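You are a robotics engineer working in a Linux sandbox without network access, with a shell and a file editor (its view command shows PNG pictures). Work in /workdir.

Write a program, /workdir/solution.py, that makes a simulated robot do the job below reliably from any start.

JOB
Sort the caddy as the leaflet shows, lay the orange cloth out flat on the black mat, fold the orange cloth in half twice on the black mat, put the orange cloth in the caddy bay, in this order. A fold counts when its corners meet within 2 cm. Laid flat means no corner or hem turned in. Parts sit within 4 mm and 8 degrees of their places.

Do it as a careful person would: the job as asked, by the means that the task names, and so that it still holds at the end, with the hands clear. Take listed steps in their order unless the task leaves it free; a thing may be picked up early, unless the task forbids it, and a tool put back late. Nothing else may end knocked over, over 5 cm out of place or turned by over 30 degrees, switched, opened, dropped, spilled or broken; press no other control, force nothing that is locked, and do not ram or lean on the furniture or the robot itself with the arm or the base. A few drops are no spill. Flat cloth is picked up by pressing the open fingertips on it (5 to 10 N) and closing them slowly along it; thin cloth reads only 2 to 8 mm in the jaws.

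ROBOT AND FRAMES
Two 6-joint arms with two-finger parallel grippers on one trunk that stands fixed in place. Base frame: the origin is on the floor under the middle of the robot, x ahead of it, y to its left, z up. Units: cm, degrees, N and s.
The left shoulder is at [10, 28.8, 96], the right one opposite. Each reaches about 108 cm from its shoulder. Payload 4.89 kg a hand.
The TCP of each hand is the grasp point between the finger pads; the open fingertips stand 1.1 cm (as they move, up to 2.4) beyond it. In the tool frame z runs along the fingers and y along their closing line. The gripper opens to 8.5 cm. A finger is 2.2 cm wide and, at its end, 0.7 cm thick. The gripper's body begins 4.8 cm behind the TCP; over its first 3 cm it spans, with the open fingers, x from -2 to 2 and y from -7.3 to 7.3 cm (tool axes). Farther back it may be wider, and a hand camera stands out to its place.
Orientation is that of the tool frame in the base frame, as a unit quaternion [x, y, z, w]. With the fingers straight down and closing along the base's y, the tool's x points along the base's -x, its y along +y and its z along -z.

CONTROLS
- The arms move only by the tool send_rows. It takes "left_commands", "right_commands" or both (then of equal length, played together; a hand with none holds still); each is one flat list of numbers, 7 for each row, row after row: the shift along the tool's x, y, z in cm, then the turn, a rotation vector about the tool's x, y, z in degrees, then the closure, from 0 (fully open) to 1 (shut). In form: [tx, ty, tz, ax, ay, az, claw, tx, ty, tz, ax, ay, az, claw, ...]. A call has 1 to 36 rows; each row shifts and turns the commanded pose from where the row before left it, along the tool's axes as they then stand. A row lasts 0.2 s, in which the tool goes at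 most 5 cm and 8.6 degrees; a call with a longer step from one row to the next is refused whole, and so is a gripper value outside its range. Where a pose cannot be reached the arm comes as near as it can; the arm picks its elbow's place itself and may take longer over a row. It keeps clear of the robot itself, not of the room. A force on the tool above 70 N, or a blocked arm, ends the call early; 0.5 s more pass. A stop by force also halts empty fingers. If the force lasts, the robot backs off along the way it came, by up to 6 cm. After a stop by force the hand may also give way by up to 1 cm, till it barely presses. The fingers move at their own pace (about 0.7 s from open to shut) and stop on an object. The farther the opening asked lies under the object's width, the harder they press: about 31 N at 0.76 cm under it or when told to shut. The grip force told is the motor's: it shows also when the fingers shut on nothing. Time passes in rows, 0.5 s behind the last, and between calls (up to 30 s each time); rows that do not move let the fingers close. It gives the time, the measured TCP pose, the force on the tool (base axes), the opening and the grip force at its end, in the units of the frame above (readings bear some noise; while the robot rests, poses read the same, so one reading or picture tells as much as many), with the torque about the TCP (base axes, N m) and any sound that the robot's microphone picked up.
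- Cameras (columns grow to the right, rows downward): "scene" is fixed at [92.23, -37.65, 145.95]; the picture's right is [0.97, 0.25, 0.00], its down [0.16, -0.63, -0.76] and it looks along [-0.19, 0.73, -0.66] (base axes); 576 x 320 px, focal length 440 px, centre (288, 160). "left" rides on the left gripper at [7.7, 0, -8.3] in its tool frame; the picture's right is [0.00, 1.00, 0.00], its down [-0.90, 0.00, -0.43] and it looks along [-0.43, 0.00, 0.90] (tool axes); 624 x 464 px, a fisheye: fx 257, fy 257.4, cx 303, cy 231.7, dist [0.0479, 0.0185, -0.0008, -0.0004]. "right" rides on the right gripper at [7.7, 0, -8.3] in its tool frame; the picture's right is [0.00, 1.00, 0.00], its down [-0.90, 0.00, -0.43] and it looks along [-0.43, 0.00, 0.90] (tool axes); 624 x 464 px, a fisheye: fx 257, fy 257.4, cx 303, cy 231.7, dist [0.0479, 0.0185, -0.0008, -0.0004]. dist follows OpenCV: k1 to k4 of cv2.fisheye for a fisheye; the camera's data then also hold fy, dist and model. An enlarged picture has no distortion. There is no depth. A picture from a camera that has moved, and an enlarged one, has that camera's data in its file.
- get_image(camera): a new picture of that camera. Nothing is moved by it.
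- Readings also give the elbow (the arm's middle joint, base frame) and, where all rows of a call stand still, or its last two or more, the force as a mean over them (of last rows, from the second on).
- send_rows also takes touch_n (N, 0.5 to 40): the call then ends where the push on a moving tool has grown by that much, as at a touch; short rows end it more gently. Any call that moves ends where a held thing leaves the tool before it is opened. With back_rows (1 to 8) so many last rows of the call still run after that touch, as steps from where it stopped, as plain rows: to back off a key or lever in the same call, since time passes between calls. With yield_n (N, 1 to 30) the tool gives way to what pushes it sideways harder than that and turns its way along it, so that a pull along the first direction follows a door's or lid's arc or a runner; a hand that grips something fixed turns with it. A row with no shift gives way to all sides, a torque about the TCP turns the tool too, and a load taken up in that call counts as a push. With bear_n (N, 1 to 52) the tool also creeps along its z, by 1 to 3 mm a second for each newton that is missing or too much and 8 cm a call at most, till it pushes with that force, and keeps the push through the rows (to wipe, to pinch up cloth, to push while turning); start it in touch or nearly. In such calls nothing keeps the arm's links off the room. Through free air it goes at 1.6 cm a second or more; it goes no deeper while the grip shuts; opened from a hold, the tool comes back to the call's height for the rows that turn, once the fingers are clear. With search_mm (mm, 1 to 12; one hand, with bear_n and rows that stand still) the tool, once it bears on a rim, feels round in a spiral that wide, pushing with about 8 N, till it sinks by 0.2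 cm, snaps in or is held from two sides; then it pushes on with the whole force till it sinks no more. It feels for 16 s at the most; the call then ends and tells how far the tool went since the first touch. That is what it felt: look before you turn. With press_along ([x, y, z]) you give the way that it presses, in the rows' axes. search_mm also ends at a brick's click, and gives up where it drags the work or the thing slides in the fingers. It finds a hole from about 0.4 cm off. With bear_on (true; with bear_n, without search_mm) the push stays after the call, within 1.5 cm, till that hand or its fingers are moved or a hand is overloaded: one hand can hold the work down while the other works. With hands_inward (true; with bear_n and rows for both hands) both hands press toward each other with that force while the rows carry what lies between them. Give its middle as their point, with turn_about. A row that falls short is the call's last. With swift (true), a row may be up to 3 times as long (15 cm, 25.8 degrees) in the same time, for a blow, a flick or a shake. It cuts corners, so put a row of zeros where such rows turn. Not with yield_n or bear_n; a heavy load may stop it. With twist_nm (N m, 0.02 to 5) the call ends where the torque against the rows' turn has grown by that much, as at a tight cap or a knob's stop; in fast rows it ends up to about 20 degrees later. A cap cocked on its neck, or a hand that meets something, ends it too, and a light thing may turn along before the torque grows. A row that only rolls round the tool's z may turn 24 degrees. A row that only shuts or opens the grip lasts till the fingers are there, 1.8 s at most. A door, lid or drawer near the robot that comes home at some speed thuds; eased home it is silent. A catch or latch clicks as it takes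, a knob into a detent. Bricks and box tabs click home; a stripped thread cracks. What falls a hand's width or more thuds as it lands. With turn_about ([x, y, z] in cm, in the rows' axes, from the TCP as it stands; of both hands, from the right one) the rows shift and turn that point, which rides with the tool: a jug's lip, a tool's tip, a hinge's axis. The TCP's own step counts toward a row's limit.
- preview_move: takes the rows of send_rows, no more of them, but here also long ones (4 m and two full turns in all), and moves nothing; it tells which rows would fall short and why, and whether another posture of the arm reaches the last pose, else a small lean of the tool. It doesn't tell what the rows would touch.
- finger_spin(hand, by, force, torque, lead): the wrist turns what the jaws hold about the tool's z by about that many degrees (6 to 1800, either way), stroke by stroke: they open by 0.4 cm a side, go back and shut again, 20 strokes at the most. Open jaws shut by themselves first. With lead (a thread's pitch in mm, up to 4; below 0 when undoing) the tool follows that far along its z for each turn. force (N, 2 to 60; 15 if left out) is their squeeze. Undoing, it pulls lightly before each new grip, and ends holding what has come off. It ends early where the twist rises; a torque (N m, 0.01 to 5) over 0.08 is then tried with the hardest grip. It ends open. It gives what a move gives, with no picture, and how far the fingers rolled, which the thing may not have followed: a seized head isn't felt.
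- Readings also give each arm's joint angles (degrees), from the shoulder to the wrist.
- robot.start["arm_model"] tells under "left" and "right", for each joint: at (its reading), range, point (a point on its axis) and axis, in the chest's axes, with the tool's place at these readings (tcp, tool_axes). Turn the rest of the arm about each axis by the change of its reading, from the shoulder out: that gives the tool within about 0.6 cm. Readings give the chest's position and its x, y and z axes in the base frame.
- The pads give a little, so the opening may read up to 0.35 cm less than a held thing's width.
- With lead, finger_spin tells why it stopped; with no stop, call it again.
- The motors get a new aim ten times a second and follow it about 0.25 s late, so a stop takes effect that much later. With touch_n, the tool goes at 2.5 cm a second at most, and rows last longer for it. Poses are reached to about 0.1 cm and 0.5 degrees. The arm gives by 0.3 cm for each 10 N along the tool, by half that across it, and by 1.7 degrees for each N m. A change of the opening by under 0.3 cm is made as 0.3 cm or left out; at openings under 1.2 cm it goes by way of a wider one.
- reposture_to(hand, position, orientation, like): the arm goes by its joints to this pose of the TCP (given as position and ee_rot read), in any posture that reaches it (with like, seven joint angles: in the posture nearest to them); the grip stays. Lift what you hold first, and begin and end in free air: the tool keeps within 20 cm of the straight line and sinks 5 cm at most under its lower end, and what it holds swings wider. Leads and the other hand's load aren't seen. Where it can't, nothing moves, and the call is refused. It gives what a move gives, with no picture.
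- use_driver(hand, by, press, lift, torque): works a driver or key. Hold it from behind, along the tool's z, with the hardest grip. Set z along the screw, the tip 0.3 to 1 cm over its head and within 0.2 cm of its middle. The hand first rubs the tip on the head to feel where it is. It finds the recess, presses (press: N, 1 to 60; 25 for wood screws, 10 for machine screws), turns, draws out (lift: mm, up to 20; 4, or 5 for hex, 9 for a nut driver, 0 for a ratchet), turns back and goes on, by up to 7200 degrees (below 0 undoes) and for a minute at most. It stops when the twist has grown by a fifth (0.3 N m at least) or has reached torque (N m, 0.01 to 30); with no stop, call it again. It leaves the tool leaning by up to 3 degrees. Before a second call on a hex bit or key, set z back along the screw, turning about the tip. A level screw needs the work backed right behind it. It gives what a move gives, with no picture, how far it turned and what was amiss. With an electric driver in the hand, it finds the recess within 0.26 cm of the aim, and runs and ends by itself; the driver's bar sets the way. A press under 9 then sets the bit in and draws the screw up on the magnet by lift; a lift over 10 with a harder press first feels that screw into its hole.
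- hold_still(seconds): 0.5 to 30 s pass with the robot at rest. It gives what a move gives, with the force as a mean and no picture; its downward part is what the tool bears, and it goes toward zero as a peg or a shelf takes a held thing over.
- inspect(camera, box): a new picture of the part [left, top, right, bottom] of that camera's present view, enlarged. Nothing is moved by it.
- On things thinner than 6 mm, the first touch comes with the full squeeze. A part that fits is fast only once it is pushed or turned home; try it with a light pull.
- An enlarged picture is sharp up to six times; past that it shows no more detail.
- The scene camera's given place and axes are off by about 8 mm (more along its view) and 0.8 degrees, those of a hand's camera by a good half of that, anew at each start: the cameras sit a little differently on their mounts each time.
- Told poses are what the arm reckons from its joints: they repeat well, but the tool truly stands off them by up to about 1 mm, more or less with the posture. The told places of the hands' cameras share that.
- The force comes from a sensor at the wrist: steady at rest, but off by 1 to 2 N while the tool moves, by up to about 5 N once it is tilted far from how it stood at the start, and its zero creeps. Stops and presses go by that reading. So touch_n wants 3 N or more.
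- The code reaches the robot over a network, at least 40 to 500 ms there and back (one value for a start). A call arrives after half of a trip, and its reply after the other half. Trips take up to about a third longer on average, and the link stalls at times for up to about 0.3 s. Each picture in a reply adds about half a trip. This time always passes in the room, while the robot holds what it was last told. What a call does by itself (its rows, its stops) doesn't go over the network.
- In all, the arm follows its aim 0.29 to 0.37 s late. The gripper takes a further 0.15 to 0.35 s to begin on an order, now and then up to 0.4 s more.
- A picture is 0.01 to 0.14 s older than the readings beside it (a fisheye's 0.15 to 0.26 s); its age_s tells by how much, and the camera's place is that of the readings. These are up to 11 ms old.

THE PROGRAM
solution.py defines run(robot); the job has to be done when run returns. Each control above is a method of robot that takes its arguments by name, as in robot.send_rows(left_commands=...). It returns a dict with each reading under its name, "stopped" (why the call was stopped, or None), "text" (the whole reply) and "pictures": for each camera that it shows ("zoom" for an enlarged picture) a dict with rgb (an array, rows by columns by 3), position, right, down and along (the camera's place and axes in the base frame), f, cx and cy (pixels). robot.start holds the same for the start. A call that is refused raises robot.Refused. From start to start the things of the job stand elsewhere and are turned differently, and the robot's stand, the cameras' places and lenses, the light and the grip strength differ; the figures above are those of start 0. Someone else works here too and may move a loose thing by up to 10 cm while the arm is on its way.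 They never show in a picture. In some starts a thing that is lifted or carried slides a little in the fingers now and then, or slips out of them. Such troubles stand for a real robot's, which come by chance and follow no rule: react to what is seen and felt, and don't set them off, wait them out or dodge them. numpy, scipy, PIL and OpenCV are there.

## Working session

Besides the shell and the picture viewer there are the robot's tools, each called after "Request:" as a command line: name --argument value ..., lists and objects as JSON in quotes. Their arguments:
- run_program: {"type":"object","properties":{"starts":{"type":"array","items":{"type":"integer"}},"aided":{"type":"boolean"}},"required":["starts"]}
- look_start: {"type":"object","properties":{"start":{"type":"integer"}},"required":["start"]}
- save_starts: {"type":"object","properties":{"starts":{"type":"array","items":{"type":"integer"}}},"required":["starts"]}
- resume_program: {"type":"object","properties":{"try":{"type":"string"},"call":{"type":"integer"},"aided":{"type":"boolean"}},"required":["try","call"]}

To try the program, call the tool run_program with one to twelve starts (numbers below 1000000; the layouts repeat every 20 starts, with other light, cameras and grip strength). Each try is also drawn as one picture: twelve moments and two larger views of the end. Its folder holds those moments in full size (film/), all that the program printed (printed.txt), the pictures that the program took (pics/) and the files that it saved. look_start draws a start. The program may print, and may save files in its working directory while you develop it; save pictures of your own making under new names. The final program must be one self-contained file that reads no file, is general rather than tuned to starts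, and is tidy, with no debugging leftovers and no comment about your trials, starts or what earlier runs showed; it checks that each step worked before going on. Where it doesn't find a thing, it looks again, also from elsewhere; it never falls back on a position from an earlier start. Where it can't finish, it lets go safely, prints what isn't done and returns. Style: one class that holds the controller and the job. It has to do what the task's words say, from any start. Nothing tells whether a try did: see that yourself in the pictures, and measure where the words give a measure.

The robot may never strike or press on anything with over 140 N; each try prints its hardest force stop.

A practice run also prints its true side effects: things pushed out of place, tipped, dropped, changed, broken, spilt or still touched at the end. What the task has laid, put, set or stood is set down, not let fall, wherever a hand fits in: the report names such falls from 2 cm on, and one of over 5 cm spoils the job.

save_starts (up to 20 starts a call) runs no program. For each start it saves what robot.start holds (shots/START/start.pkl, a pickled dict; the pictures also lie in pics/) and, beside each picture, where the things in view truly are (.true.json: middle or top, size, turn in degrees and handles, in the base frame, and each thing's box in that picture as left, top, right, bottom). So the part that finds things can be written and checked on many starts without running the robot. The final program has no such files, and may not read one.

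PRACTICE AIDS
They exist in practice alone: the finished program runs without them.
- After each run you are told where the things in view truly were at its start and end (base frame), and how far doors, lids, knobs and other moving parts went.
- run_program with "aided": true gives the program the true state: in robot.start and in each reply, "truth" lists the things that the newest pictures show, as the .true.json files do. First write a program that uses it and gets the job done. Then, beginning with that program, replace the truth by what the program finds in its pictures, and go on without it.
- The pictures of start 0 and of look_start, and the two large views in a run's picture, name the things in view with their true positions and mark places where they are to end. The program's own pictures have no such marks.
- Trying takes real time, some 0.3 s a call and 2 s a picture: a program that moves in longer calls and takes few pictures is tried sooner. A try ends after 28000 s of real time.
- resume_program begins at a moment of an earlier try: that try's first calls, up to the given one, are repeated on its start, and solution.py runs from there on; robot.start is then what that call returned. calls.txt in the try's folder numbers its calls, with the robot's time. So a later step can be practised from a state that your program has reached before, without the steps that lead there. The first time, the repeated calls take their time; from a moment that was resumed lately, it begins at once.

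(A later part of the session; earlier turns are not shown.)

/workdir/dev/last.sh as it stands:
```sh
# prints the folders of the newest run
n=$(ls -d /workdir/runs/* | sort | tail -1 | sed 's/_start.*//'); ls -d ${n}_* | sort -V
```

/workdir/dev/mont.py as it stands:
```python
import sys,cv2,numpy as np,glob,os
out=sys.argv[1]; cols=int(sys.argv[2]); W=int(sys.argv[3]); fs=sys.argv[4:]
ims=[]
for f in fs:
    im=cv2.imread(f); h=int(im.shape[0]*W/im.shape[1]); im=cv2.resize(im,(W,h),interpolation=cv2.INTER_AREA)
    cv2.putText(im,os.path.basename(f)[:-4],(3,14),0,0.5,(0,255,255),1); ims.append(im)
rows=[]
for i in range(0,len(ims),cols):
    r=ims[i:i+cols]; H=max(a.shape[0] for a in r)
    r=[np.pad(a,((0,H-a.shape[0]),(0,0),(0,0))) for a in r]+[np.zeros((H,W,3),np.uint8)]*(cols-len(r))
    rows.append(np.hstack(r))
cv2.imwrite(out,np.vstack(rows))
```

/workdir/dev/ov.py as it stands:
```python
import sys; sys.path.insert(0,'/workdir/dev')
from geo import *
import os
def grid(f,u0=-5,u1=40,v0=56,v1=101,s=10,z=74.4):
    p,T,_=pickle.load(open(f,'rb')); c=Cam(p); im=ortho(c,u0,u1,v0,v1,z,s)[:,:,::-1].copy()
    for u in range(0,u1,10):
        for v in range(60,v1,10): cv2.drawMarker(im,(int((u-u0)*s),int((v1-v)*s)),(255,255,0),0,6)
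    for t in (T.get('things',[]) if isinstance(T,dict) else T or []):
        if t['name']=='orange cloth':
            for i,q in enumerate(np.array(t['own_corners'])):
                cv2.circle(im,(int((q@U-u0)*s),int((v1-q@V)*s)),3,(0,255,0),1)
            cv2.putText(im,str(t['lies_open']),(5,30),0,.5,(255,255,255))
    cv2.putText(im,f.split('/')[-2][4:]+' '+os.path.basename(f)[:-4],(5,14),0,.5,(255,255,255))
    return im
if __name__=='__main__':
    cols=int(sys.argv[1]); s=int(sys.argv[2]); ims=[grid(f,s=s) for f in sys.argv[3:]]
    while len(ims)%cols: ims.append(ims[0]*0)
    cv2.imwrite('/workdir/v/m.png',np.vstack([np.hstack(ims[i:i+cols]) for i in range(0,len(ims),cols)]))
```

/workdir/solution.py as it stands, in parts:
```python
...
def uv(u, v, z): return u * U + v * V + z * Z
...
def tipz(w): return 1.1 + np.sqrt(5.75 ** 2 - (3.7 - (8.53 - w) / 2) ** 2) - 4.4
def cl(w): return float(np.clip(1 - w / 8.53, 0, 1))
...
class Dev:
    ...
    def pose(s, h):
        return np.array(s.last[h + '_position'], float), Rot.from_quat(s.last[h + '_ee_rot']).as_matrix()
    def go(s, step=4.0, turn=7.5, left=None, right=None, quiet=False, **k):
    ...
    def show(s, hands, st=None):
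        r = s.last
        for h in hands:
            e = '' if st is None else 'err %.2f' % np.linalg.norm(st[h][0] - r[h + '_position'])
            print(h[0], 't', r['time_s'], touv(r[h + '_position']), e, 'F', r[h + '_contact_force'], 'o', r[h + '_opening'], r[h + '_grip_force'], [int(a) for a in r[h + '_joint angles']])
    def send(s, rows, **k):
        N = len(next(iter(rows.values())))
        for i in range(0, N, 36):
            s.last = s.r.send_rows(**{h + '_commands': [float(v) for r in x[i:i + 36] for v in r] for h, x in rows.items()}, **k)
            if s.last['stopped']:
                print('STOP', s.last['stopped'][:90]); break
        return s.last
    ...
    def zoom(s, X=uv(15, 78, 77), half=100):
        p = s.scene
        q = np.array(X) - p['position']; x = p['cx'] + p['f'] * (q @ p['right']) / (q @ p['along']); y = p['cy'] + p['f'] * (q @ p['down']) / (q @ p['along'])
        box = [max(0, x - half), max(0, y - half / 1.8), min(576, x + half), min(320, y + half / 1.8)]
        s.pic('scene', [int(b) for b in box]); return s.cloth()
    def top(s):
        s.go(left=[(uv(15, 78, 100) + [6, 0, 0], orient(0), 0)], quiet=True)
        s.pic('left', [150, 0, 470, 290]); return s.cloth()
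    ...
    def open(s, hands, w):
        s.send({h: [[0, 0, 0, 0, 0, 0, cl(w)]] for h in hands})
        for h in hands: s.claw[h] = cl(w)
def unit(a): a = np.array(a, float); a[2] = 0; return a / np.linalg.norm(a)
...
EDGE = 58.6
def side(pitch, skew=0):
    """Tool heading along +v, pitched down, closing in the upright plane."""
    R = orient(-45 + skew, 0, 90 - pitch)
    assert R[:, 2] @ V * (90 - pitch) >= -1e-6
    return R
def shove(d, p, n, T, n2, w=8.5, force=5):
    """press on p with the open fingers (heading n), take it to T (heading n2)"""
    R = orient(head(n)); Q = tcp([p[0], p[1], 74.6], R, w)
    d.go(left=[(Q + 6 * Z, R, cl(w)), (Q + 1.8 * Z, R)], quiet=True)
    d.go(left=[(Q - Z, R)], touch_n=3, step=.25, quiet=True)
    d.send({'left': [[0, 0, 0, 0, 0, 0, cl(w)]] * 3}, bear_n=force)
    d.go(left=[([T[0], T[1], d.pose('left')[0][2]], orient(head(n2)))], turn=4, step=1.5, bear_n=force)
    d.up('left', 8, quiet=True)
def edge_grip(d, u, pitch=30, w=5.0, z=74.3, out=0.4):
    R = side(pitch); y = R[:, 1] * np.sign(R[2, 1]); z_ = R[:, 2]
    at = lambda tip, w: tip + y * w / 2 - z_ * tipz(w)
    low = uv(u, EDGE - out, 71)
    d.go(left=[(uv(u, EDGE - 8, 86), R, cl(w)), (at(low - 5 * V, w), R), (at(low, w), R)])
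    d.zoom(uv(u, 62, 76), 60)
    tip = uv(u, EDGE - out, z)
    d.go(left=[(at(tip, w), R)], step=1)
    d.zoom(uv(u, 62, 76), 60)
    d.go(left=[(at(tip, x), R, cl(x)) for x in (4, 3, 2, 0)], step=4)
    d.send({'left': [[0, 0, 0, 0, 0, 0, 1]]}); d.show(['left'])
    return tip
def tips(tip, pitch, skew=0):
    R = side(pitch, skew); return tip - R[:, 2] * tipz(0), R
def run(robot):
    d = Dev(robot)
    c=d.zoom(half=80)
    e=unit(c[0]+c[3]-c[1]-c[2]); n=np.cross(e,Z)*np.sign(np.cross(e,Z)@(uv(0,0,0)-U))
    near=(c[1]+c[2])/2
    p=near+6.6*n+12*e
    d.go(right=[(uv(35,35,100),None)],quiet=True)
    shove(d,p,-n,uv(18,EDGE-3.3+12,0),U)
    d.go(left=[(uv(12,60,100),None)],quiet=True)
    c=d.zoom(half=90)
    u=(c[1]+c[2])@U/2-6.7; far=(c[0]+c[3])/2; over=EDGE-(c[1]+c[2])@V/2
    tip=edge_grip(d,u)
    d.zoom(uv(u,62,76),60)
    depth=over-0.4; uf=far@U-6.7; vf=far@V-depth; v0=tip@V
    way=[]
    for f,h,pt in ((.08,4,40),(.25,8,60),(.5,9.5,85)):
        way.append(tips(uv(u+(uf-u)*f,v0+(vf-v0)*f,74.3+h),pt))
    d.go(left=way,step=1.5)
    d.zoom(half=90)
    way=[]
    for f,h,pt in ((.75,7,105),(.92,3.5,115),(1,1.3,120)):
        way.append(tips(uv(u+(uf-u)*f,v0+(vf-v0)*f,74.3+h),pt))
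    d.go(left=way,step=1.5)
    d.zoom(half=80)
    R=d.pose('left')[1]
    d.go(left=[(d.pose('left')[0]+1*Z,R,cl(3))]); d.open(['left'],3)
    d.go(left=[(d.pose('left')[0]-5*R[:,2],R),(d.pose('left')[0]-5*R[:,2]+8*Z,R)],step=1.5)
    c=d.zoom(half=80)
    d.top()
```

```bash
cd /workdir; r=$(sh dev/last.sh); cat $r/log.txt; python3 dev/mont.py v/m.png 3 450 $r/e*.png
```

```text
  e00 cloth [[11.7, 93.5, 75.1], [10.6, 65.6, 74.6], [10.8, 65.8, 74.5], [12.7, 93.1, 74.4]] open 0.52 top 75.8  wall 2
STOP stopped in row 12 (left hand): the force on the tool changed by as much as was asked; the 
l t 128.9 [18.0, 67.3, 75.3] err 0.04 F [-0.4, 2.6, 4.1] o 8.56 0.7 [-6, 31, 0, 116, 147, 90, -51]
  e01 cloth [[11.4, 87.6, 75.2], [20.9, 62.6, 74.7], [21.0, 62.3, 74.5], [12.4, 87.7, 74.4]] open 0.52 top 75.9  wall 29
l t 135.2 [14.2, 57.6, 74.3] err 0.09 F [0.8, 1.7, 0.1] o 5.04 0.0 [21, 56, 0, 132, 223, 142, -41]
  e02 cloth [[11.4, 87.6, 75.2], [20.9, 62.6, 74.7], [21.0, 62.3, 74.5], [12.4, 87.7, 74.4]] open 0.52 top 75.9  wall 33
l t 136.8 [14.3, 57.6, 77.5] err 0.08 F [0.7, 2.2, -0.3] o 5.04 0.1 [21, 50, 0, 134, 219, 142, -40]
  e03 cloth [[11.4, 87.6, 75.2], [20.9, 62.6, 74.7], [21.0, 62.3, 74.5], [12.4, 87.7, 74.4]] open 0.52 top 75.9  wall 36
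l t 138.5 [14.3, 56.1, 75.6] err 0.05 F [1.1, 2.1, 0.2] o 0.0 26.8 [23, 53, 0, 134, 219, 143, -37]
l t 139.4 [14.2, 56.1, 75.6]  F [1.3, 2.4, 0.1] o 0.0 26.3 [23, 53, 0, 134, 219, 143, -37]
  e04 cloth [[11.4, 87.6, 75.2], [20.9, 62.6, 74.7], [21.0, 62.3, 74.5], [12.4, 87.7, 74.4]] open 0.52 top 75.9  wall 40
l t 143.6 [9.8, 74.9, 86.2] err 0.12 F [0.0, 0.5, -0.6] o 0.0 27.0 [-17, 17, 0, 116, 138, 92, -62]
  e05 cloth [[11.4, 87.6, 75.2], [20.9, 62.6, 74.7], [21.0, 62.3, 74.5], [12.4, 87.7, 74.4]] open 0.52 top 75.9  wall 47
l t 147.4 [5.2, 93.1, 77.7] err 0.06 F [-0.1, -1.3, 0.4] o 0.0 26.3 [-31, 51, 0, 67, 89, 83, -78]
  e06 cloth [[11.4, 87.6, 75.2], [20.9, 62.6, 74.7], [21.0, 62.3, 74.5], [12.4, 87.7, 74.4]] open 0.52 top 75.9  wall 53
l t 149.2 [5.1, 93.1, 78.7] err 0.07 F [-0.7, -2.1, 0.4] o 3.0 0.0 [-31, 50, 0, 66, 88, 83, -78]
l t 152.8 [5.2, 95.6, 91.1] err 0.07 F [0.5, -2.0, 0.6] o 3.0 0.0 [-32, 47, 0, 53, 71, 83, -79]
  e07 cloth [[11.4, 87.6, 75.2], [20.9, 62.6, 74.7], [21.0, 62.3, 74.5], [12.4, 87.7, 74.4]] open 0.52 top 75.9  wall 60
  e08 cloth [[11.4, 87.6, 75.2], [20.9, 62.6, 74.7], [21.0, 62.3, 74.5], [12.4, 87.7, 74.4]] open 0.52 top 75.9  wall 65
```

View /workdir/v/m.png

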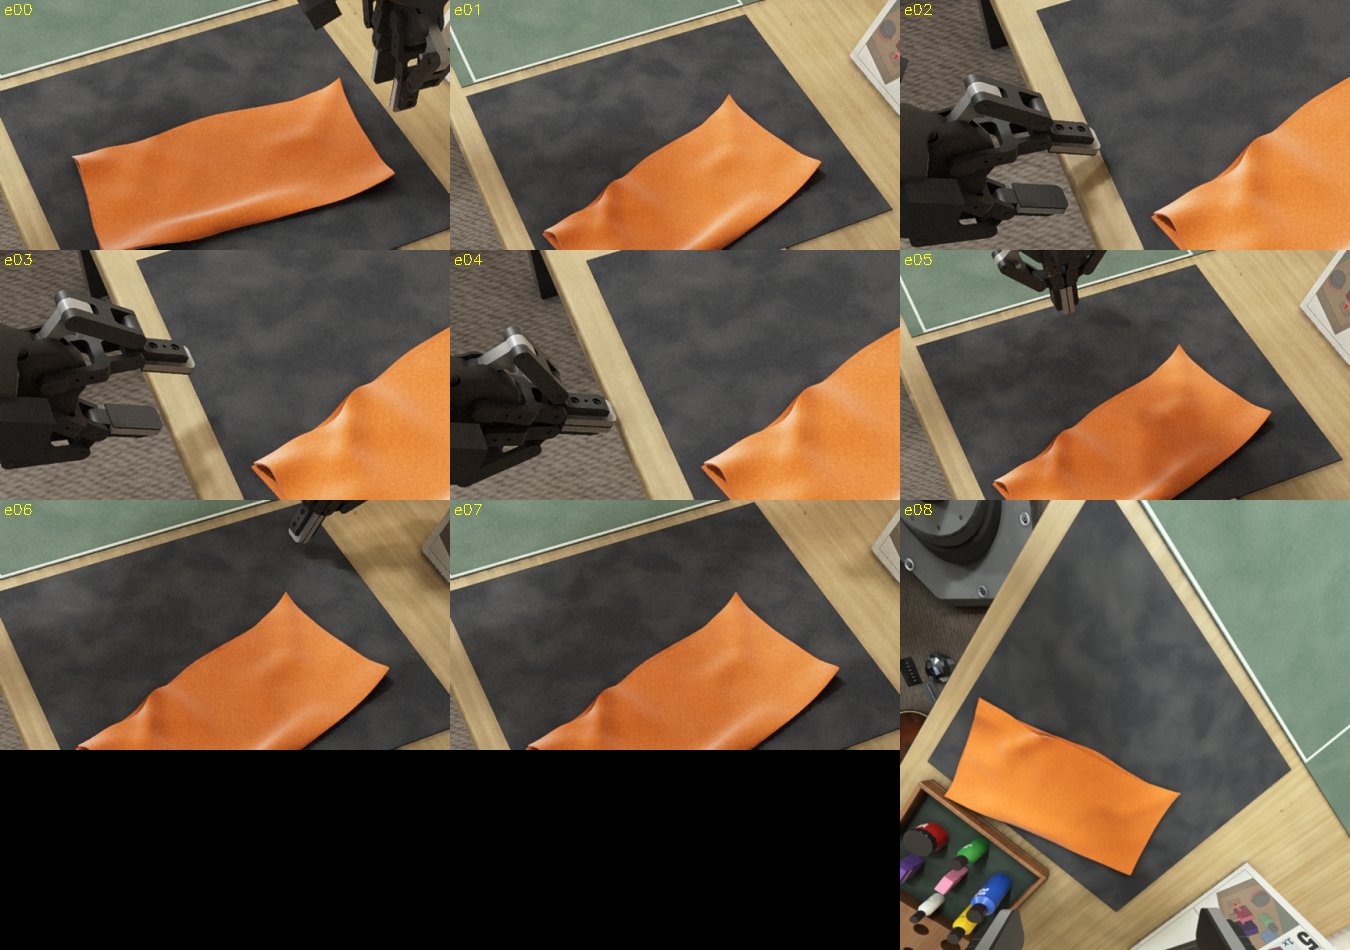

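```bash
cd /workdir; python3 - <<'E'
s=open('solution.py').read()
s=s.replace("n=np.cross(e,Z)*np.sign(np.cross(e,Z)@(uv(0,0,0)-U))","n=np.cross(e,Z)").replace("shove(d,p,-n,","shove(d,p,n,").replace("@U/2-6.7","@U/2+6.7").replace("uf=far@U-6.7","uf=far@U+6.7")
open('solution.py','w').write(s)
E
```

```text
(no output)
```

Request:
resume_program --try "015_start1" --call 51 --aided true

```text
start 1: the program ran to its end; ended at 153 s after 27 calls; force stops 0; side effects: none; picture: runs/018_start1/film.png
truly, at the start (base frame, cm): blue guitar polish bottle middle [83.8, 27.0, 79.1], turned -45.0 degrees; yellow fretboard oil bottle middle [88.5, 22.3, 78.6], turned -45.0 degrees; green string cleaner bottle middle [77.4, 25.2, 78.1], turned -45.0 degrees; white nut lubricant bottle middle [86.8, 15.9, 77.6], turned -45.0 degrees; red wax pot middle [75.7, 18.9, 76.5], turned -45.0 degrees; purple coarse fret eraser middle [80.4, 14.2, 76.7], turned -45.0 degrees; pink fine fret eraser middle [82.1, 20.6, 76.7], turned -45.0 degrees; orange cloth middle [96.6, 35.7, 75.6], its own corners [[96.6, 45.8, 74.1], [87.1, 35.0, 74.1], [99.2, 26.5, 74.1], [108.1, 36.4, 74.2]], 32% lying open; black mat top [66.5, 44.6, 74.2], turned -45.0 degrees; caddy bay top [82.1, 20.6, 74.7], turned -45.0 degrees; blue t-shirt middle [32.9, 81.8, 77.1], its own corners (two of the hem, then the upper outer ends) [[25.4, 80.7, 74.4], [29.5, 80.1, 74.4], [39.2, 78.3, 74.3], [22.3, 84.5, 74.3]], the middle of its top edge [43.8, 88.8, 75.6], 18% lying open
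truly, at the end (base frame, cm): blue guitar polish bottle middle [83.8, 27.0, 79.1], turned -45.0 degrees; yellow fretboard oil bottle middle [88.5, 22.3, 78.6], turned -45.0 degrees; green string cleaner bottle middle [77.4, 25.2, 78.1], turned -45.0 degrees; white nut lubricant bottle middle [86.8, 15.9, 77.6], turned -45.0 degrees; red wax pot middle [75.7, 18.9, 76.5], turned -45.0 degrees; purple coarse fret eraser middle [80.4, 14.2, 76.7], turned -45.0 degrees; pink fine fret eraser middle [82.1, 20.6, 76.7], turned -45.0 degrees; orange cloth middle [67.5, 42.0, 74.8], its own corners [[66.1, 50.9, 75.1], [68.6, 51.8, 75.3], [66.2, 50.3, 75.9], [66.7, 50.1, 74.3]], 29% lying open; black mat top [66.5, 44.6, 74.2], turned -45.0 degrees; caddy bay top [82.1, 20.6, 74.7], turned -45.0 degrees; leaflet middle [102.5, 57.9, 87.3], turned -44.0 degrees; care kit caddy middle [86.3, 16.3, 75.3], turned -45.0 degrees
```

```bash
cd /workdir; r=$(sh dev/last.sh); cat $r/log.txt; python3 dev/mont.py v/m.png 3 450 $r/e*.png
```

```text
  e00 cloth [[11.7, 93.5, 75.1], [10.6, 65.6, 74.6], [10.8, 65.8, 74.5], [12.7, 93.1, 74.4]] open 0.52 top 75.8  wall 2
STOP stopped in row 11 (left hand): the force on the tool changed by as much as was asked; the 
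l t 127.6 [18.0, 67.3, 75.4] err 0.05 F [1.7, 1.3, 5.4] o 8.56 0.6 [-6, 30, 0, 116, 147, 90, -51]
  e01 cloth [[10.7, 83.0, 75.1], [11.5, 56.0, 72.1], [11.6, 56.4, 71.9], [11.8, 82.8, 74.3]] open 0.5 top 75.7  wall 32
l t 133.9 [18.1, 57.6, 74.2] err 0.10 F [0.6, 2.1, -0.4] o 5.04 0.0 [23, 55, 0, 127, 213, 143, -37]
  e02 cloth [[10.7, 83.0, 75.1], [11.5, 56.4, 71.9], [11.7, 56.6, 71.7], [11.8, 82.8, 74.3]] open 0.5 top 75.7  wall 37
l t 135.5 [18.2, 57.6, 77.6] err 0.11 F [0.8, 2.0, -1.0] o 5.04 0.1 [23, 49, 0, 129, 211, 143, -38]
  e03 cloth [[10.7, 83.0, 75.1], [12.9, 55.5, 74.8], [12.9, 56.2, 72.2], [11.8, 82.8, 74.3]] open 0.5 top 76.8  wall 44
l t 137.2 [18.3, 56.1, 75.7] err 0.19 F [2.0, 3.0, 5.3] o 0.32 32.6 [25, 52, 0, 128, 211, 144, -35]
l t 138.1 [18.3, 56.1, 75.7]  F [1.6, 3.1, 4.7] o 0.32 32.5 [25, 52, 0, 128, 211, 145, -35]
  e04 cloth [[10.7, 82.3, 75.1], [14.1, 54.9, 73.6], [14.4, 56.9, 71.4], [11.9, 82.3, 74.3]] open 0.49 top 76.4  wall 55
l t 141.7 [18.0, 69.4, 85.9] err 0.36 F [-0.5, 0.1, -0.6] o 0.32 32.8 [-6, 19, 0, 112, 136, 92, -51]
  e05 cloth [[10.7, 82.3, 75.2], [13.4, 68.3, 86.7], [12.7, 66.6, 83.0], [11.9, 82.3, 74.3]] open 0.29 top 86.8  wall 78
l t 144.9 [18.0, 82.1, 77.7] err 0.07 F [0.0, -1.9, 1.3] o 0.32 33.3 [-19, 47, 0, 75, 95, 77, -67]
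  e06 cloth [[10.7, 82.7, 75.1], [13.5, 84.2, 77.2], [13.9, 78.0, 78.0], [11.8, 82.7, 74.3]] open 0.25 top 78.8  wall 99
l t 146.7 [18.0, 82.1, 78.7] err 0.06 F [0.2, -1.7, -0.1] o 3.0 0.0 [-19, 46, 0, 75, 94, 77, -67]
l t 150.3 [18.0, 84.6, 91.0] err 0.07 F [0.0, -1.8, 0.7] o 3.0 0.1 [-20, 42, 0, 63, 78, 77, -68]
  e07 cloth [[10.7, 82.7, 75.1], [11.9, 85.1, 75.3], [11.2, 82.4, 75.9], [11.7, 82.6, 74.3]] open 0.29 top 76.8  wall 118
  e08 cloth [[10.7, 82.7, 75.1], [11.9, 85.1, 75.3], [11.2, 82.4, 75.9], [11.7, 82.6, 74.3]] open 0.29 top 76.8  wall 122
```

View /workdir/v/m.png

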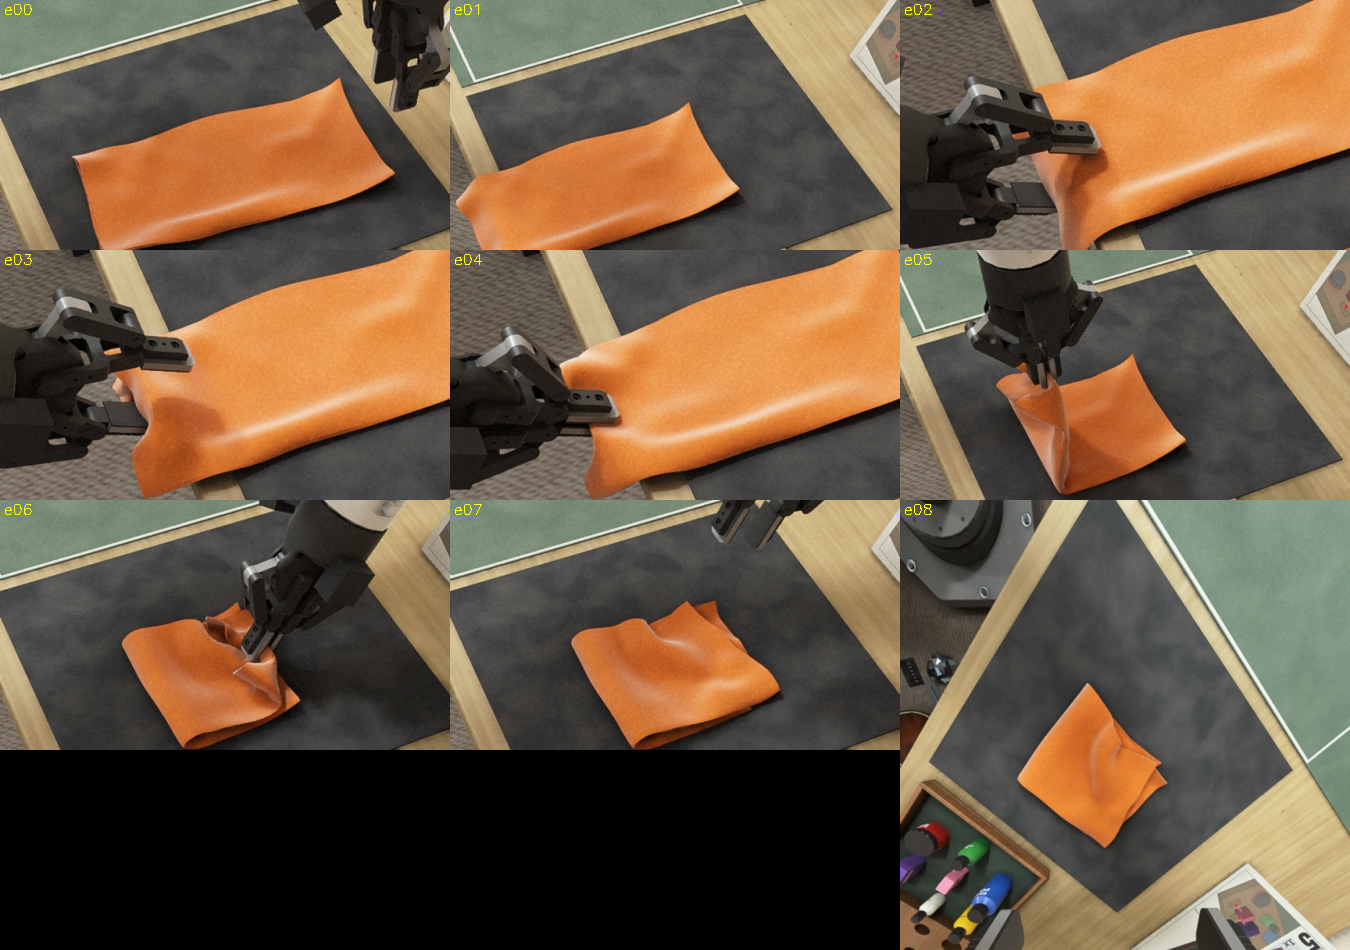

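```bash
cd /workdir; python3 - <<'E'
s=open('dev/base.py').read()
a=s.index('def edge_grip'); b=s.index('def tips')
s=s[:a]+'''def edge_grip(d, u, pitch=18, w=5.0, z=74.2, pics=True):
    R = side(pitch); y = R[:, 1] * np.sign(R[2, 1]); z_ = R[:, 2]
    at = lambda tip, w: tip + y * w / 2 - z_ * tipz(w)
    low = uv(u, EDGE - .25, 70.8)
    d.go(left=[(uv(u, EDGE - 8, 86), R, cl(w)), (at(low - 5 * V, w), R), (at(low, w), R)], quiet=True)
    if pics: d.zoom(uv(u, 60, 75), 45)
    tip = uv(u, EDGE - .55, z)
    d.go(left=[(at(tip, w), R)], step=1)
    if pics: d.zoom(uv(u, 60, 75), 45)
    d.go(left=[(at(tip, x), R, cl(x)) for x in (4, 3, 2, 0)], step=4, quiet=True)
    d.send({'left': [[0, 0, 0, 0, 0, 0, 1]]}); d.show(['left'])
    if pics: d.zoom(uv(u, 60, 75), 45)
    return tip
'''+s[b:]
open('dev/base.py','w').write(s)
E
cat dev/base.py > solution.py; cat >> solution.py <<'E'
def run(robot):
    d = Dev(robot)
    c=d.zoom(half=80)
    e=unit(c[0]+c[3]-c[1]-c[2]); n=np.cross(e,Z)
    near=(c[1]+c[2])/2
    p=near+6.6*n+12*e
    d.go(right=[(uv(35,35,100),None)],quiet=True)
    shove(d,p,n,uv(18,EDGE-2.4+12,0),U)
    d.go(left=[(uv(12,60,100),None)],quiet=True)
    c=d.zoom(half=90)
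    off=5.5
    u=(c[1]+c[2])@U/2+off; far=(c[0]+c[3])/2
    tip=edge_grip(d,u)
    depth=2.4-0.55; uf=far@U+off; vf=far@V-depth; v0=tip@V
    way=[]
    for f,h,pt in ((.08,4,35),(.25,8,60),(.5,9.5,85)):
        way.append(tips(uv(u+(uf-u)*f,v0+(vf-v0)*f,74.3+h),pt))
    d.go(left=way,step=1.5)
    d.zoom(half=90)
    way=[]
    for f,h,pt in ((.75,7,110),(.92,3.8,125),(1,1.6,135)):
        way.append(tips(uv(u+(uf-u)*f,v0+(vf-v0)*f,74.3+h),pt))
    d.go(left=way,step=1.5)
    d.zoom(half=80)
    R=d.pose('left')[1]
    d.go(left=[(d.pose('left')[0]+.3*Z,R,cl(2))]); d.open(['left'],2)
    d.go(left=[(d.pose('left')[0]-5*R[:,2]+V,R),(d.pose('left')[0]-5*R[:,2]+8*Z,R)],step=1.5)
    c=d.zoom(half=80)
    d.top()
    m=c.mean(0); p=m+6.6*U-6.6*V
    shove(d,p,U,uv(18,EDGE-2.6+6.6,0),U)
    tip=edge_grip(d,18)
    way=[tips(uv(18,v,z),pt) for v,z,pt in ((58.5,78,30),(62,84,55),(68,90,80),(72,91,90))]
    d.go(left=way,step=1.5)
    d.zoom(uv(18,72,82),80)
    way=[tips(uv(18,v,z),pt) for v,z,pt in ((88,91,90),(87,87,90),(84,83,85),(80,79,75),(77,76.3,65))]
    d.go(left=way,step=1.5)
    d.zoom(half=80)
    R=d.pose('left')[1]
    d.go(left=[(d.pose('left')[0]+.3*Z,R,cl(3))]); d.open(['left'],3)
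    d.go(left=[(d.pose('left')[0]-5*R[:,2],R),(d.pose('left')[0]-5*R[:,2]+8*Z,R)],step=1.5)
    c=d.zoom(half=80)
    d.top()
E
```

```text
(no output)
```

Request:
resume_program --try "015_start1" --call 51 --aided true

```text
start 1: the program ran to its end; ended at 191 s after 49 calls; force stops 0; side effects: none; picture: runs/019_start1/film.png
truly, at the start (base frame, cm): blue guitar polish bottle middle [83.8, 27.0, 79.1], turned -45.0 degrees; yellow fretboard oil bottle middle [88.5, 22.3, 78.6], turned -45.0 degrees; green string cleaner bottle middle [77.4, 25.2, 78.1], turned -45.0 degrees; white nut lubricant bottle middle [86.8, 15.9, 77.6], turned -45.0 degrees; red wax pot middle [75.7, 18.9, 76.5], turned -45.0 degrees; purple coarse fret eraser middle [80.4, 14.2, 76.7], turned -45.0 degrees; pink fine fret eraser middle [82.1, 20.6, 76.7], turned -45.0 degrees; orange cloth middle [96.6, 35.7, 75.6], its own corners [[96.6, 45.8, 74.1], [87.1, 35.0, 74.1], [99.2, 26.5, 74.1], [108.1, 36.4, 74.2]], 32% lying open; black mat top [66.5, 44.6, 74.2], turned -45.0 degrees; caddy bay top [82.1, 20.6, 74.7], turned -45.0 degrees; blue t-shirt middle [32.9, 81.8, 77.1], its own corners (two of the hem, then the upper outer ends) [[25.4, 80.7, 74.4], [29.5, 80.1, 74.4], [39.2, 78.3, 74.3], [22.3, 84.5, 74.3]], the middle of its top edge [43.8, 88.8, 75.6], 18% lying open
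truly, at the end (base frame, cm): blue guitar polish bottle middle [83.8, 27.0, 79.1], turned -45.0 degrees; yellow fretboard oil bottle middle [88.5, 22.3, 78.6], turned -45.0 degrees; green string cleaner bottle middle [77.4, 25.2, 78.1], turned -45.0 degrees; white nut lubricant bottle middle [86.8, 15.9, 77.6], turned -45.0 degrees; red wax pot middle [75.7, 18.9, 76.5], turned -45.0 degrees; purple coarse fret eraser middle [80.4, 14.2, 76.7], turned -45.0 degrees; pink fine fret eraser middle [82.1, 20.6, 76.7], turned -45.0 degrees; orange cloth middle [68.3, 43.7, 75.4], its own corners [[67.4, 52.1, 74.6], [68.6, 53.4, 75.0], [69.5, 53.6, 74.7], [67.6, 49.8, 74.3]], 27% lying open; black mat top [66.5, 44.6, 74.2], turned -45.0 degrees; caddy bay top [82.1, 20.6, 74.7], turned -45.0 degrees; leaflet middle [102.5, 57.9, 87.3], turned -44.0 degrees; care kit caddy middle [86.3, 16.3, 75.3], turned -45.0 degrees
```

```bash
cd /workdir; r=$(sh dev/last.sh); cat $r/log.txt; python3 dev/mont.py v/m.png 4 400 $r/e0[2-7].png $r/e09.png $r/e1[0-4].png $r/e08.png $r/e15.png
```

```text
  e00 cloth [[11.7, 93.5, 75.1], [10.6, 65.6, 74.6], [10.8, 65.8, 74.5], [12.7, 93.1, 74.4]] open 0.52 top 75.8  wall 1
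STOP stopped in row 11 (left hand): the force on the tool changed by as much as was asked; the 
l t 127.8 [18.0, 68.2, 75.4] err 0.02 F [0.3, 1.9, 6.0] o 8.56 0.7 [-7, 31, 0, 115, 146, 90, -52]
  e01 cloth [[11.0, 83.9, 75.1], [11.3, 56.1, 73.7], [11.3, 56.6, 73.2], [12.0, 83.7, 74.3]] open 0.51 top 75.7  wall 29
  e02 cloth [[11.0, 83.9, 75.1], [11.3, 56.1, 73.7], [11.3, 56.6, 73.2], [12.0, 83.7, 74.3]] open 0.51 top 75.7  wall 34
l t 136.3 [16.9, 56.8, 77.2] err 0.05 F [1.1, 2.5, 0.2] o 5.04 0.1 [26, 60, 0, 125, 230, 154, -46]
  e03 cloth [[11.0, 83.9, 75.1], [11.7, 56.1, 74.2], [11.7, 56.3, 73.9], [12.0, 83.7, 74.3]] open 0.52 top 76.1  wall 39
l t 138.8 [16.8, 55.7, 75.0]  F [0.7, 2.2, 1.1] o 0.28 32.5 [28, 64, 0, 123, 230, 155, -44]
  e04 cloth [[11.0, 83.9, 75.1], [11.6, 56.1, 74.7], [11.7, 56.2, 74.1], [12.0, 83.7, 74.3]] open 0.52 top 75.7  wall 50
l t 142.5 [17.0, 69.8, 86.2] err 0.11 F [-0.6, 0.5, -0.7] o 0.24 32.8 [-7, 19, 0, 113, 136, 92, -53]
  e05 cloth [[10.9, 84.0, 75.1], [12.1, 69.4, 85.8], [12.0, 69.2, 85.7], [12.0, 83.7, 74.3]] open 0.32 top 86.3  wall 70
l t 145.7 [17.0, 83.7, 77.6] err 0.08 F [0.0, -2.5, 1.0] o 0.24 33.3 [-22, 57, 0, 59, 73, 74, -73]
  e06 cloth [[11.0, 84.1, 75.1], [12.0, 83.8, 77.1], [12.0, 83.5, 77.3], [12.0, 83.9, 74.3]] open 0.26 top 77.4  wall 88
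l t 147.5 [17.1, 83.7, 77.9] err 0.03 F [0.0, -2.8, 1.4] o 1.96 0.0 [-22, 57, 0, 59, 73, 74, -73]
l t 151.1 [17.1, 87.2, 89.4] err 0.05 F [0.4, -2.7, 1.4] o 1.96 0.0 [-23, 56, 0, 43, 56, 75, -74]
  e07 cloth [[11.0, 84.1, 75.1], [11.5, 84.4, 75.1], [11.7, 83.9, 75.2], [12.0, 83.9, 74.3]] open 0.27 top 76.1  wall 105
  e08 cloth [[11.0, 84.1, 75.1], [11.5, 84.4, 75.1], [11.7, 83.9, 75.2], [12.0, 83.9, 74.3]] open 0.27 top 76.1  wall 109
STOP stopped in row 9 (left hand): the force on the tool changed by as much as was asked; the c
l t 162.9 [18.0, 62.7, 75.7] err 0.09 F [0.6, 1.3, 4.2] o 8.52 1.1 [-3, 28, 0, 120, 149, 90, -48]
  e09 cloth [[10.8, 69.5, 75.1], [11.2, 69.7, 75.0], [11.5, 69.2, 75.2], [11.8, 69.2, 74.3]] open 0.27 top 75.7  wall 148
l t 169.7 [18.1, 56.8, 77.3] err 0.10 F [0.9, 1.6, 0.2] o 5.04 0.1 [27, 60, 0, 123, 227, 154, -46]
  e10 cloth [[10.8, 69.5, 75.1], [11.2, 69.7, 75.0], [11.5, 69.2, 75.2], [11.8, 69.2, 74.3]] open 0.27 top 76.4  wall 153
l t 172.3 [18.0, 55.7, 75.0]  F [2.4, 1.8, 4.6] o 0.48 33.0 [28, 63, 0, 122, 227, 156, -43]
  e11 cloth [[10.9, 69.4, 75.1], [11.2, 69.5, 75.1], [11.5, 68.8, 75.2], [11.9, 69.2, 74.3]] open 0.27 top 75.7  wall 167
l t 177.1 [18.0, 72.2, 93.1] err 0.35 F [-0.4, -0.6, -0.6] o 0.44 33.5 [-10, 16, 0, 102, 119, 89, -54]
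  e12 cloth [[11.5, 71.7, 78.6], [11.7, 72.8, 79.1], [11.7, 73.1, 79.7], [12.7, 70.9, 79.2]] open 0.09 top 93.4  wall 197
l t 183.2 [18.0, 76.0, 78.6] err 0.14 F [0.8, 1.3, -0.5] o 0.44 32.4 [-5, 33, 0, 117, 170, 105, -53]
  e13 cloth [[10.8, 84.5, 74.6], [10.7, 86.3, 74.9], [11.2, 87.1, 74.7], [12.7, 83.0, 74.3]] open 0.25 top 78.9  wall 234
l t 184.9 [18.0, 76.0, 78.9] err 0.07 F [0.5, 0.8, -0.9] o 3.04 0.1 [-5, 33, 0, 116, 170, 105, -53]
l t 188.5 [18.0, 73.9, 91.4] err 0.03 F [-0.1, 1.5, -0.8] o 3.04 0.0 [-3, 17, 0, 115, 151, 106, -51]
  e14 cloth [[10.8, 84.5, 74.6], [10.7, 86.3, 75.0], [11.2, 87.0, 74.7], [12.6, 83.0, 74.3]] open 0.27 top 78.6  wall 253
  e15 cloth [[10.8, 84.5, 74.6], [10.7, 86.3, 75.0], [11.2, 87.0, 74.7], [12.6, 83.0, 74.3]] open 0.27 top 78.6  wall 257
```

View /workdir/v/m.png

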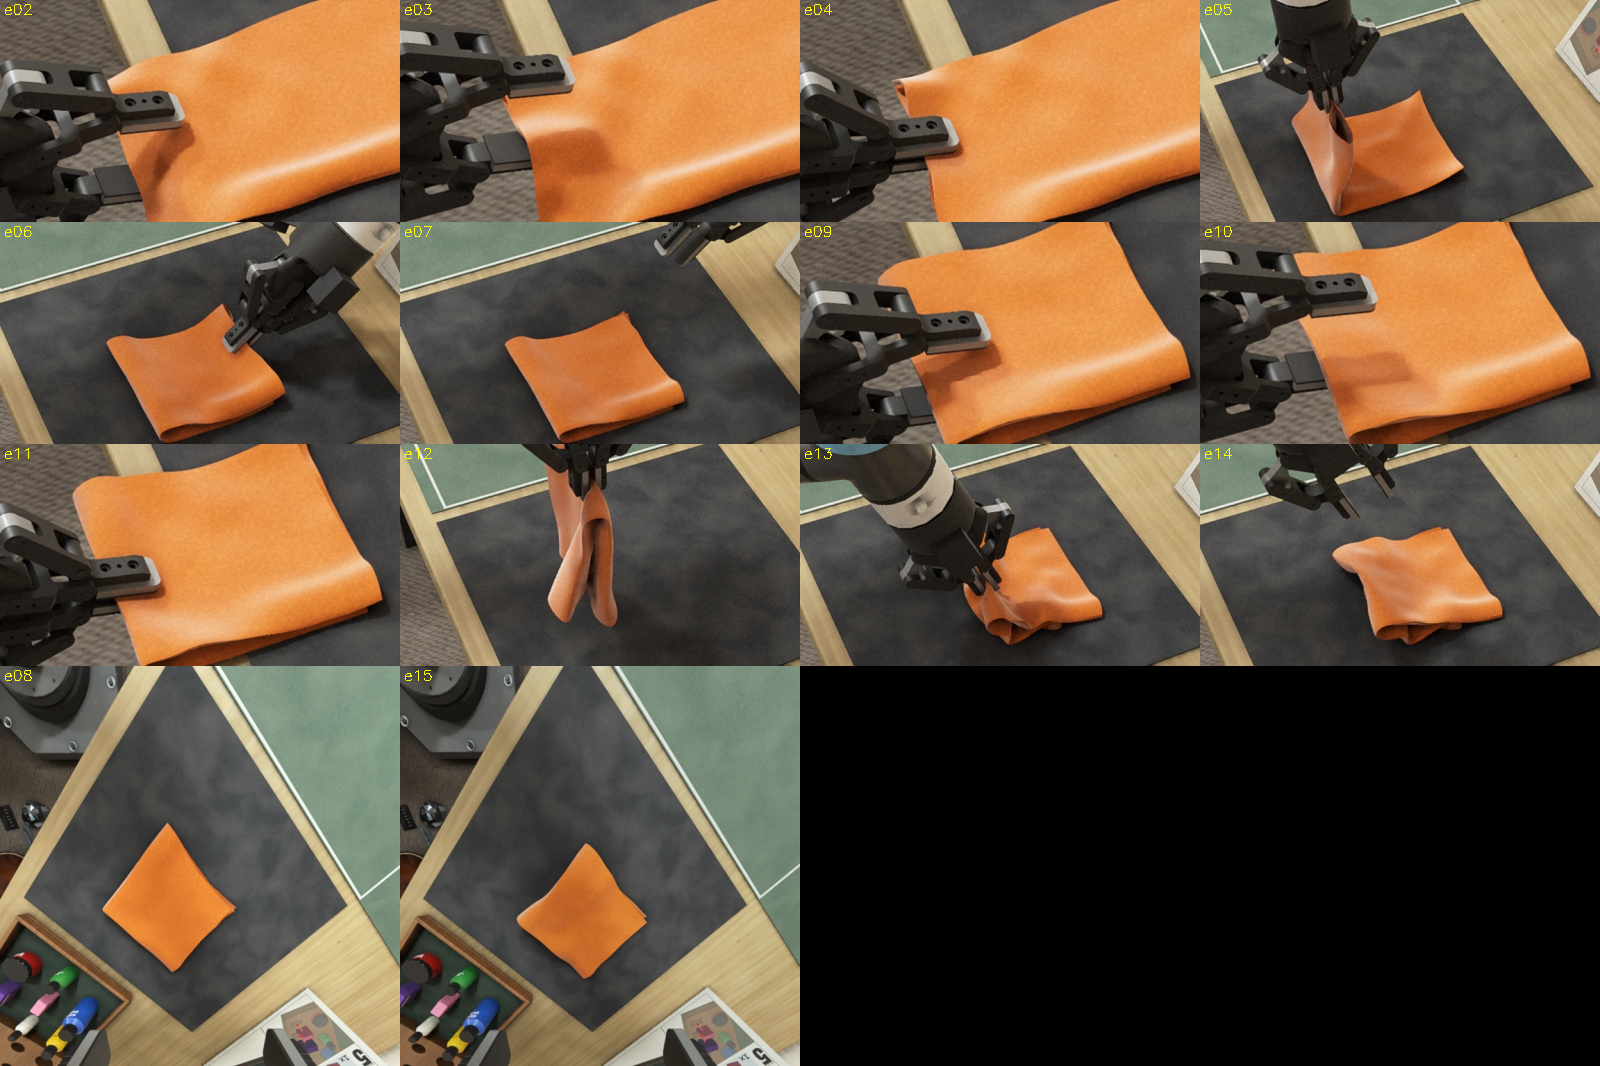

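```bash
cd /workdir; ls runs/007_start1 runs/008_start1; python3 dev/ov.py 4 9 runs/007_start*/e03.pkl; cp v/m.png v/a.png; python3 dev/mont.py v/b.png 4 405 runs/008_start1/e0*.png; python3 -c "
import cv2,numpy as np
a=cv2.imread('v/a.png');b=cv2.imread('v/b.png');cv2.imwrite('v/m.png',np.vstack([a,b[:700]]))"; cat runs/008_start1/log.txt | head -40; cat runs/008_start1/printed.txt | head -30
```

```text
runs/007_start1:
calls.txt
e00.pkl
e00.png
e01.pkl
e01.png
e02.pkl
e02.png
e03.pkl
e03.png
film
film.png
log.txt
pics
printed.txt
solution.py

runs/008_start1:
calls.txt
e00.pkl
e00.png
e01.pkl
e01.png
e02.pkl
e02.png
e03.pkl
e03.png
e04.pkl
e04.png
e05.pkl
e05.png
film
film.png
log.txt
pics
printed.txt
solution.py
l t 32.0 [5.1, 90.1, 98.0] err 0.15 F [0.3, 0.4, -0.7] o 8.52 0.1 [-28, 21, 0, 88, 110, 90, 31]
r t 32.0 [20.0, 55.0, 98.0] err 0.06 F [-1.1, -1.9, 0.7] o 8.52 0.1 [46, 37, 0, 72, 130, 94, 11]
STOP stopped in row 8 (right hand): the force on the tool changed by as much as was asked; the 
r t 36.3 [17.4, 67.5, 76.9] err 1.02 F [-1.4, -1.9, 2.0] o 4.52 0.4 [48, 69, 0, 44, 134, 95, 11]
r t 41.1 [17.4, 67.5, 77.0]  F [-2.3, -3.0, 7.5] o 0.2 33.1 [48, 68, 0, 44, 135, 94, 12]
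STOP stopped in row 8 (left hand): the force on the tool changed by as much as was asked; the c
l t 46.5 [12.0, 85.8, 76.6] err 0.92 F [-0.1, 0.4, 1.3] o 3.96 0.1 [-21, 37, 0, 99, 137, 89, 78]
l t 55.5 [12.0, 85.8, 76.8]  F [0.4, 0.3, 6.2] o 0.28 6.3 [-21, 37, 0, 99, 137, 89, 78]
  e00 cloth [[8.9, 87.7, 75.5], [17.4, 68.2, 76.2], [31.1, 76.1, 74.3], [35.5, 90.7, 74.2]] open 0.6 top 78.6  wall 83
l t 59.7 [22.1, 89.5, 106.0] err 0.40 F [-0.4, 0.5, -0.5] o 0.28 5.3 [-14, 32, 0, 60, 92, 90, 75]
r t 59.7 [21.8, 65.7, 106.6] err 0.09 F [-1.2, -1.5, -0.9] o 0.2 32.9 [45, 53, 0, 30, 105, 93, 9]
  e01 cloth [[19.7, 91.9, 104.8], [21.8, 66.3, 105.8], [22.6, 66.6, 81.1], [22.8, 91.6, 81.9]] open 0.19 top 107.3  wall 99
l t 61.7 [28.0, 90.5, 101.4] err 0.03 F [-0.6, 0.4, 0.0] o 0.28 5.6 [-11, 40, 0, 53, 94, 89, 78]
r t 61.7 [27.9, 65.5, 101.6] err 0.10 F [-1.4, -1.3, 0.5] o 0.2 32.9 [40, 50, 0, 43, 116, 92, 6]
  e02 cloth [[25.5, 93.0, 100.2], [27.9, 66.1, 100.8], [28.2, 67.5, 76.1], [30.8, 93.3, 77.3]] open 0.17 top 102.3  wall 106
l t 64.4 [15.1, 90.6, 90.5] err 0.13 F [0.0, 0.3, -0.7] o 0.28 6.3 [-20, 32, 0, 82, 115, 90, 69]
r t 64.4 [14.8, 65.5, 90.7] err 0.07 F [-0.9, -1.1, 0.2] o 0.2 33.2 [50, 58, 0, 45, 124, 95, 14]
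  e03 cloth [[12.7, 93.1, 89.2], [14.8, 66.1, 89.8], [27.4, 66.0, 74.3], [29.2, 92.6, 74.3]] open 0.53 top 91.3  wall 116
l t 67.2 [3.0, 90.5, 77.1] err 0.05 F [0.1, -0.1, 0.0] o 0.28 5.7 [-30, 36, 0, 100, 137, 90, 59]
r t 67.2 [2.9, 65.6, 77.4] err 0.07 F [-1.0, -1.4, 0.2] o 0.2 32.5 [58, 73, 0, 34, 128, 98, 21]
  e04 cloth [[0.5, 93.0, 75.8], [2.9, 66.1, 76.5], [25.8, 64.1, 74.3], [27.5, 91.6, 74.3]] open 0.92 top 78.0  wall 127
l t 76.7 [3.0, 90.4, 87.0] err 0.06 F [0.0, -0.5, -0.6] o 4.04 0.1 [-30, 27, 0, 97, 124, 90, 59]
r t 76.7 [25.1, 45.1, 97.8] err 0.21 F [-1.5, -1.2, 0.2] o 4.0 0.0 [42, 23, 0, 94, 139, 93, 6]
  e05 cloth [[0.3, 93.5, 75.2], [-0.7, 66.3, 74.6], [25.8, 64.1, 74.3], [27.5, 91.6, 74.4]] open 0.99 top 75.6  wall 149
```

View /workdir/v/m.png

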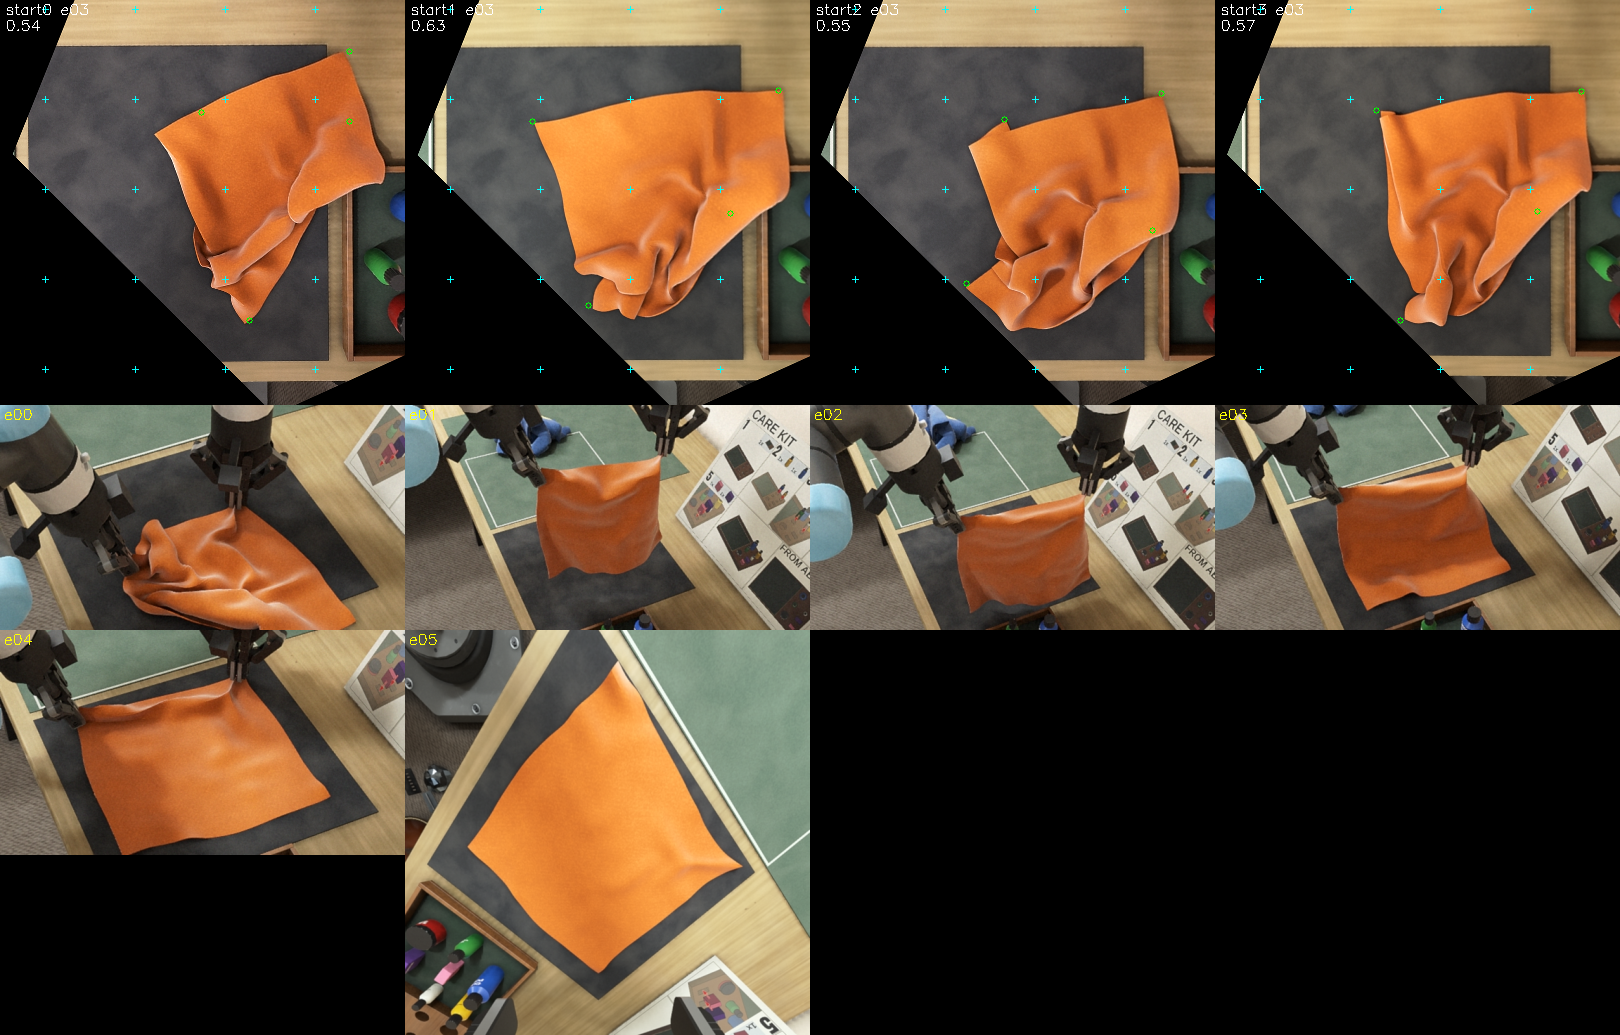

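```bash
cd /workdir; ls runs/003_start0 runs/004_start0 runs/005_start0 runs/006_start0 2>/dev/null| tr '\n' ' '; python3 dev/mont.py v/m.png 4 400 runs/003_start0/[abc]*.png runs/007_start1/e0[0-2].png
```

```text
runs/003_start0: a.pkl a.png az.pkl az.png b.pkl b.png bz.pkl bz.png c.pkl c.png caddy.pkl caddy.png calls.txt d.pkl d.png film film.png leaf.pkl leaf.png leaf2.pkl leaf2.png pics printed.txt solution.py  runs/004_start0: calls.txt e00.pkl e00.png e01.pkl e01.png e02.pkl e02.png e03.pkl e03.png e04.pkl e04.png film film.png pics printed.txt solution.py  runs/005_start0: calls.txt e00.pkl e00.png e01.pkl e01.png e02.pkl e02.png e03.pkl e03.png e04.pkl e04.png e05.pkl e05.png e06.pkl e06.png e07.pkl e07.png e08.pkl e08.png e09.pkl e09.png e10.pkl e10.png e11.pkl e11.png film film.png pics printed.txt solution.py  runs/006_start0: calls.txt e00.pkl e00.png e01.pkl e01.png e02.pkl e02.png e03.pkl e03.png film film.png pics printed.txt solution.py 
```

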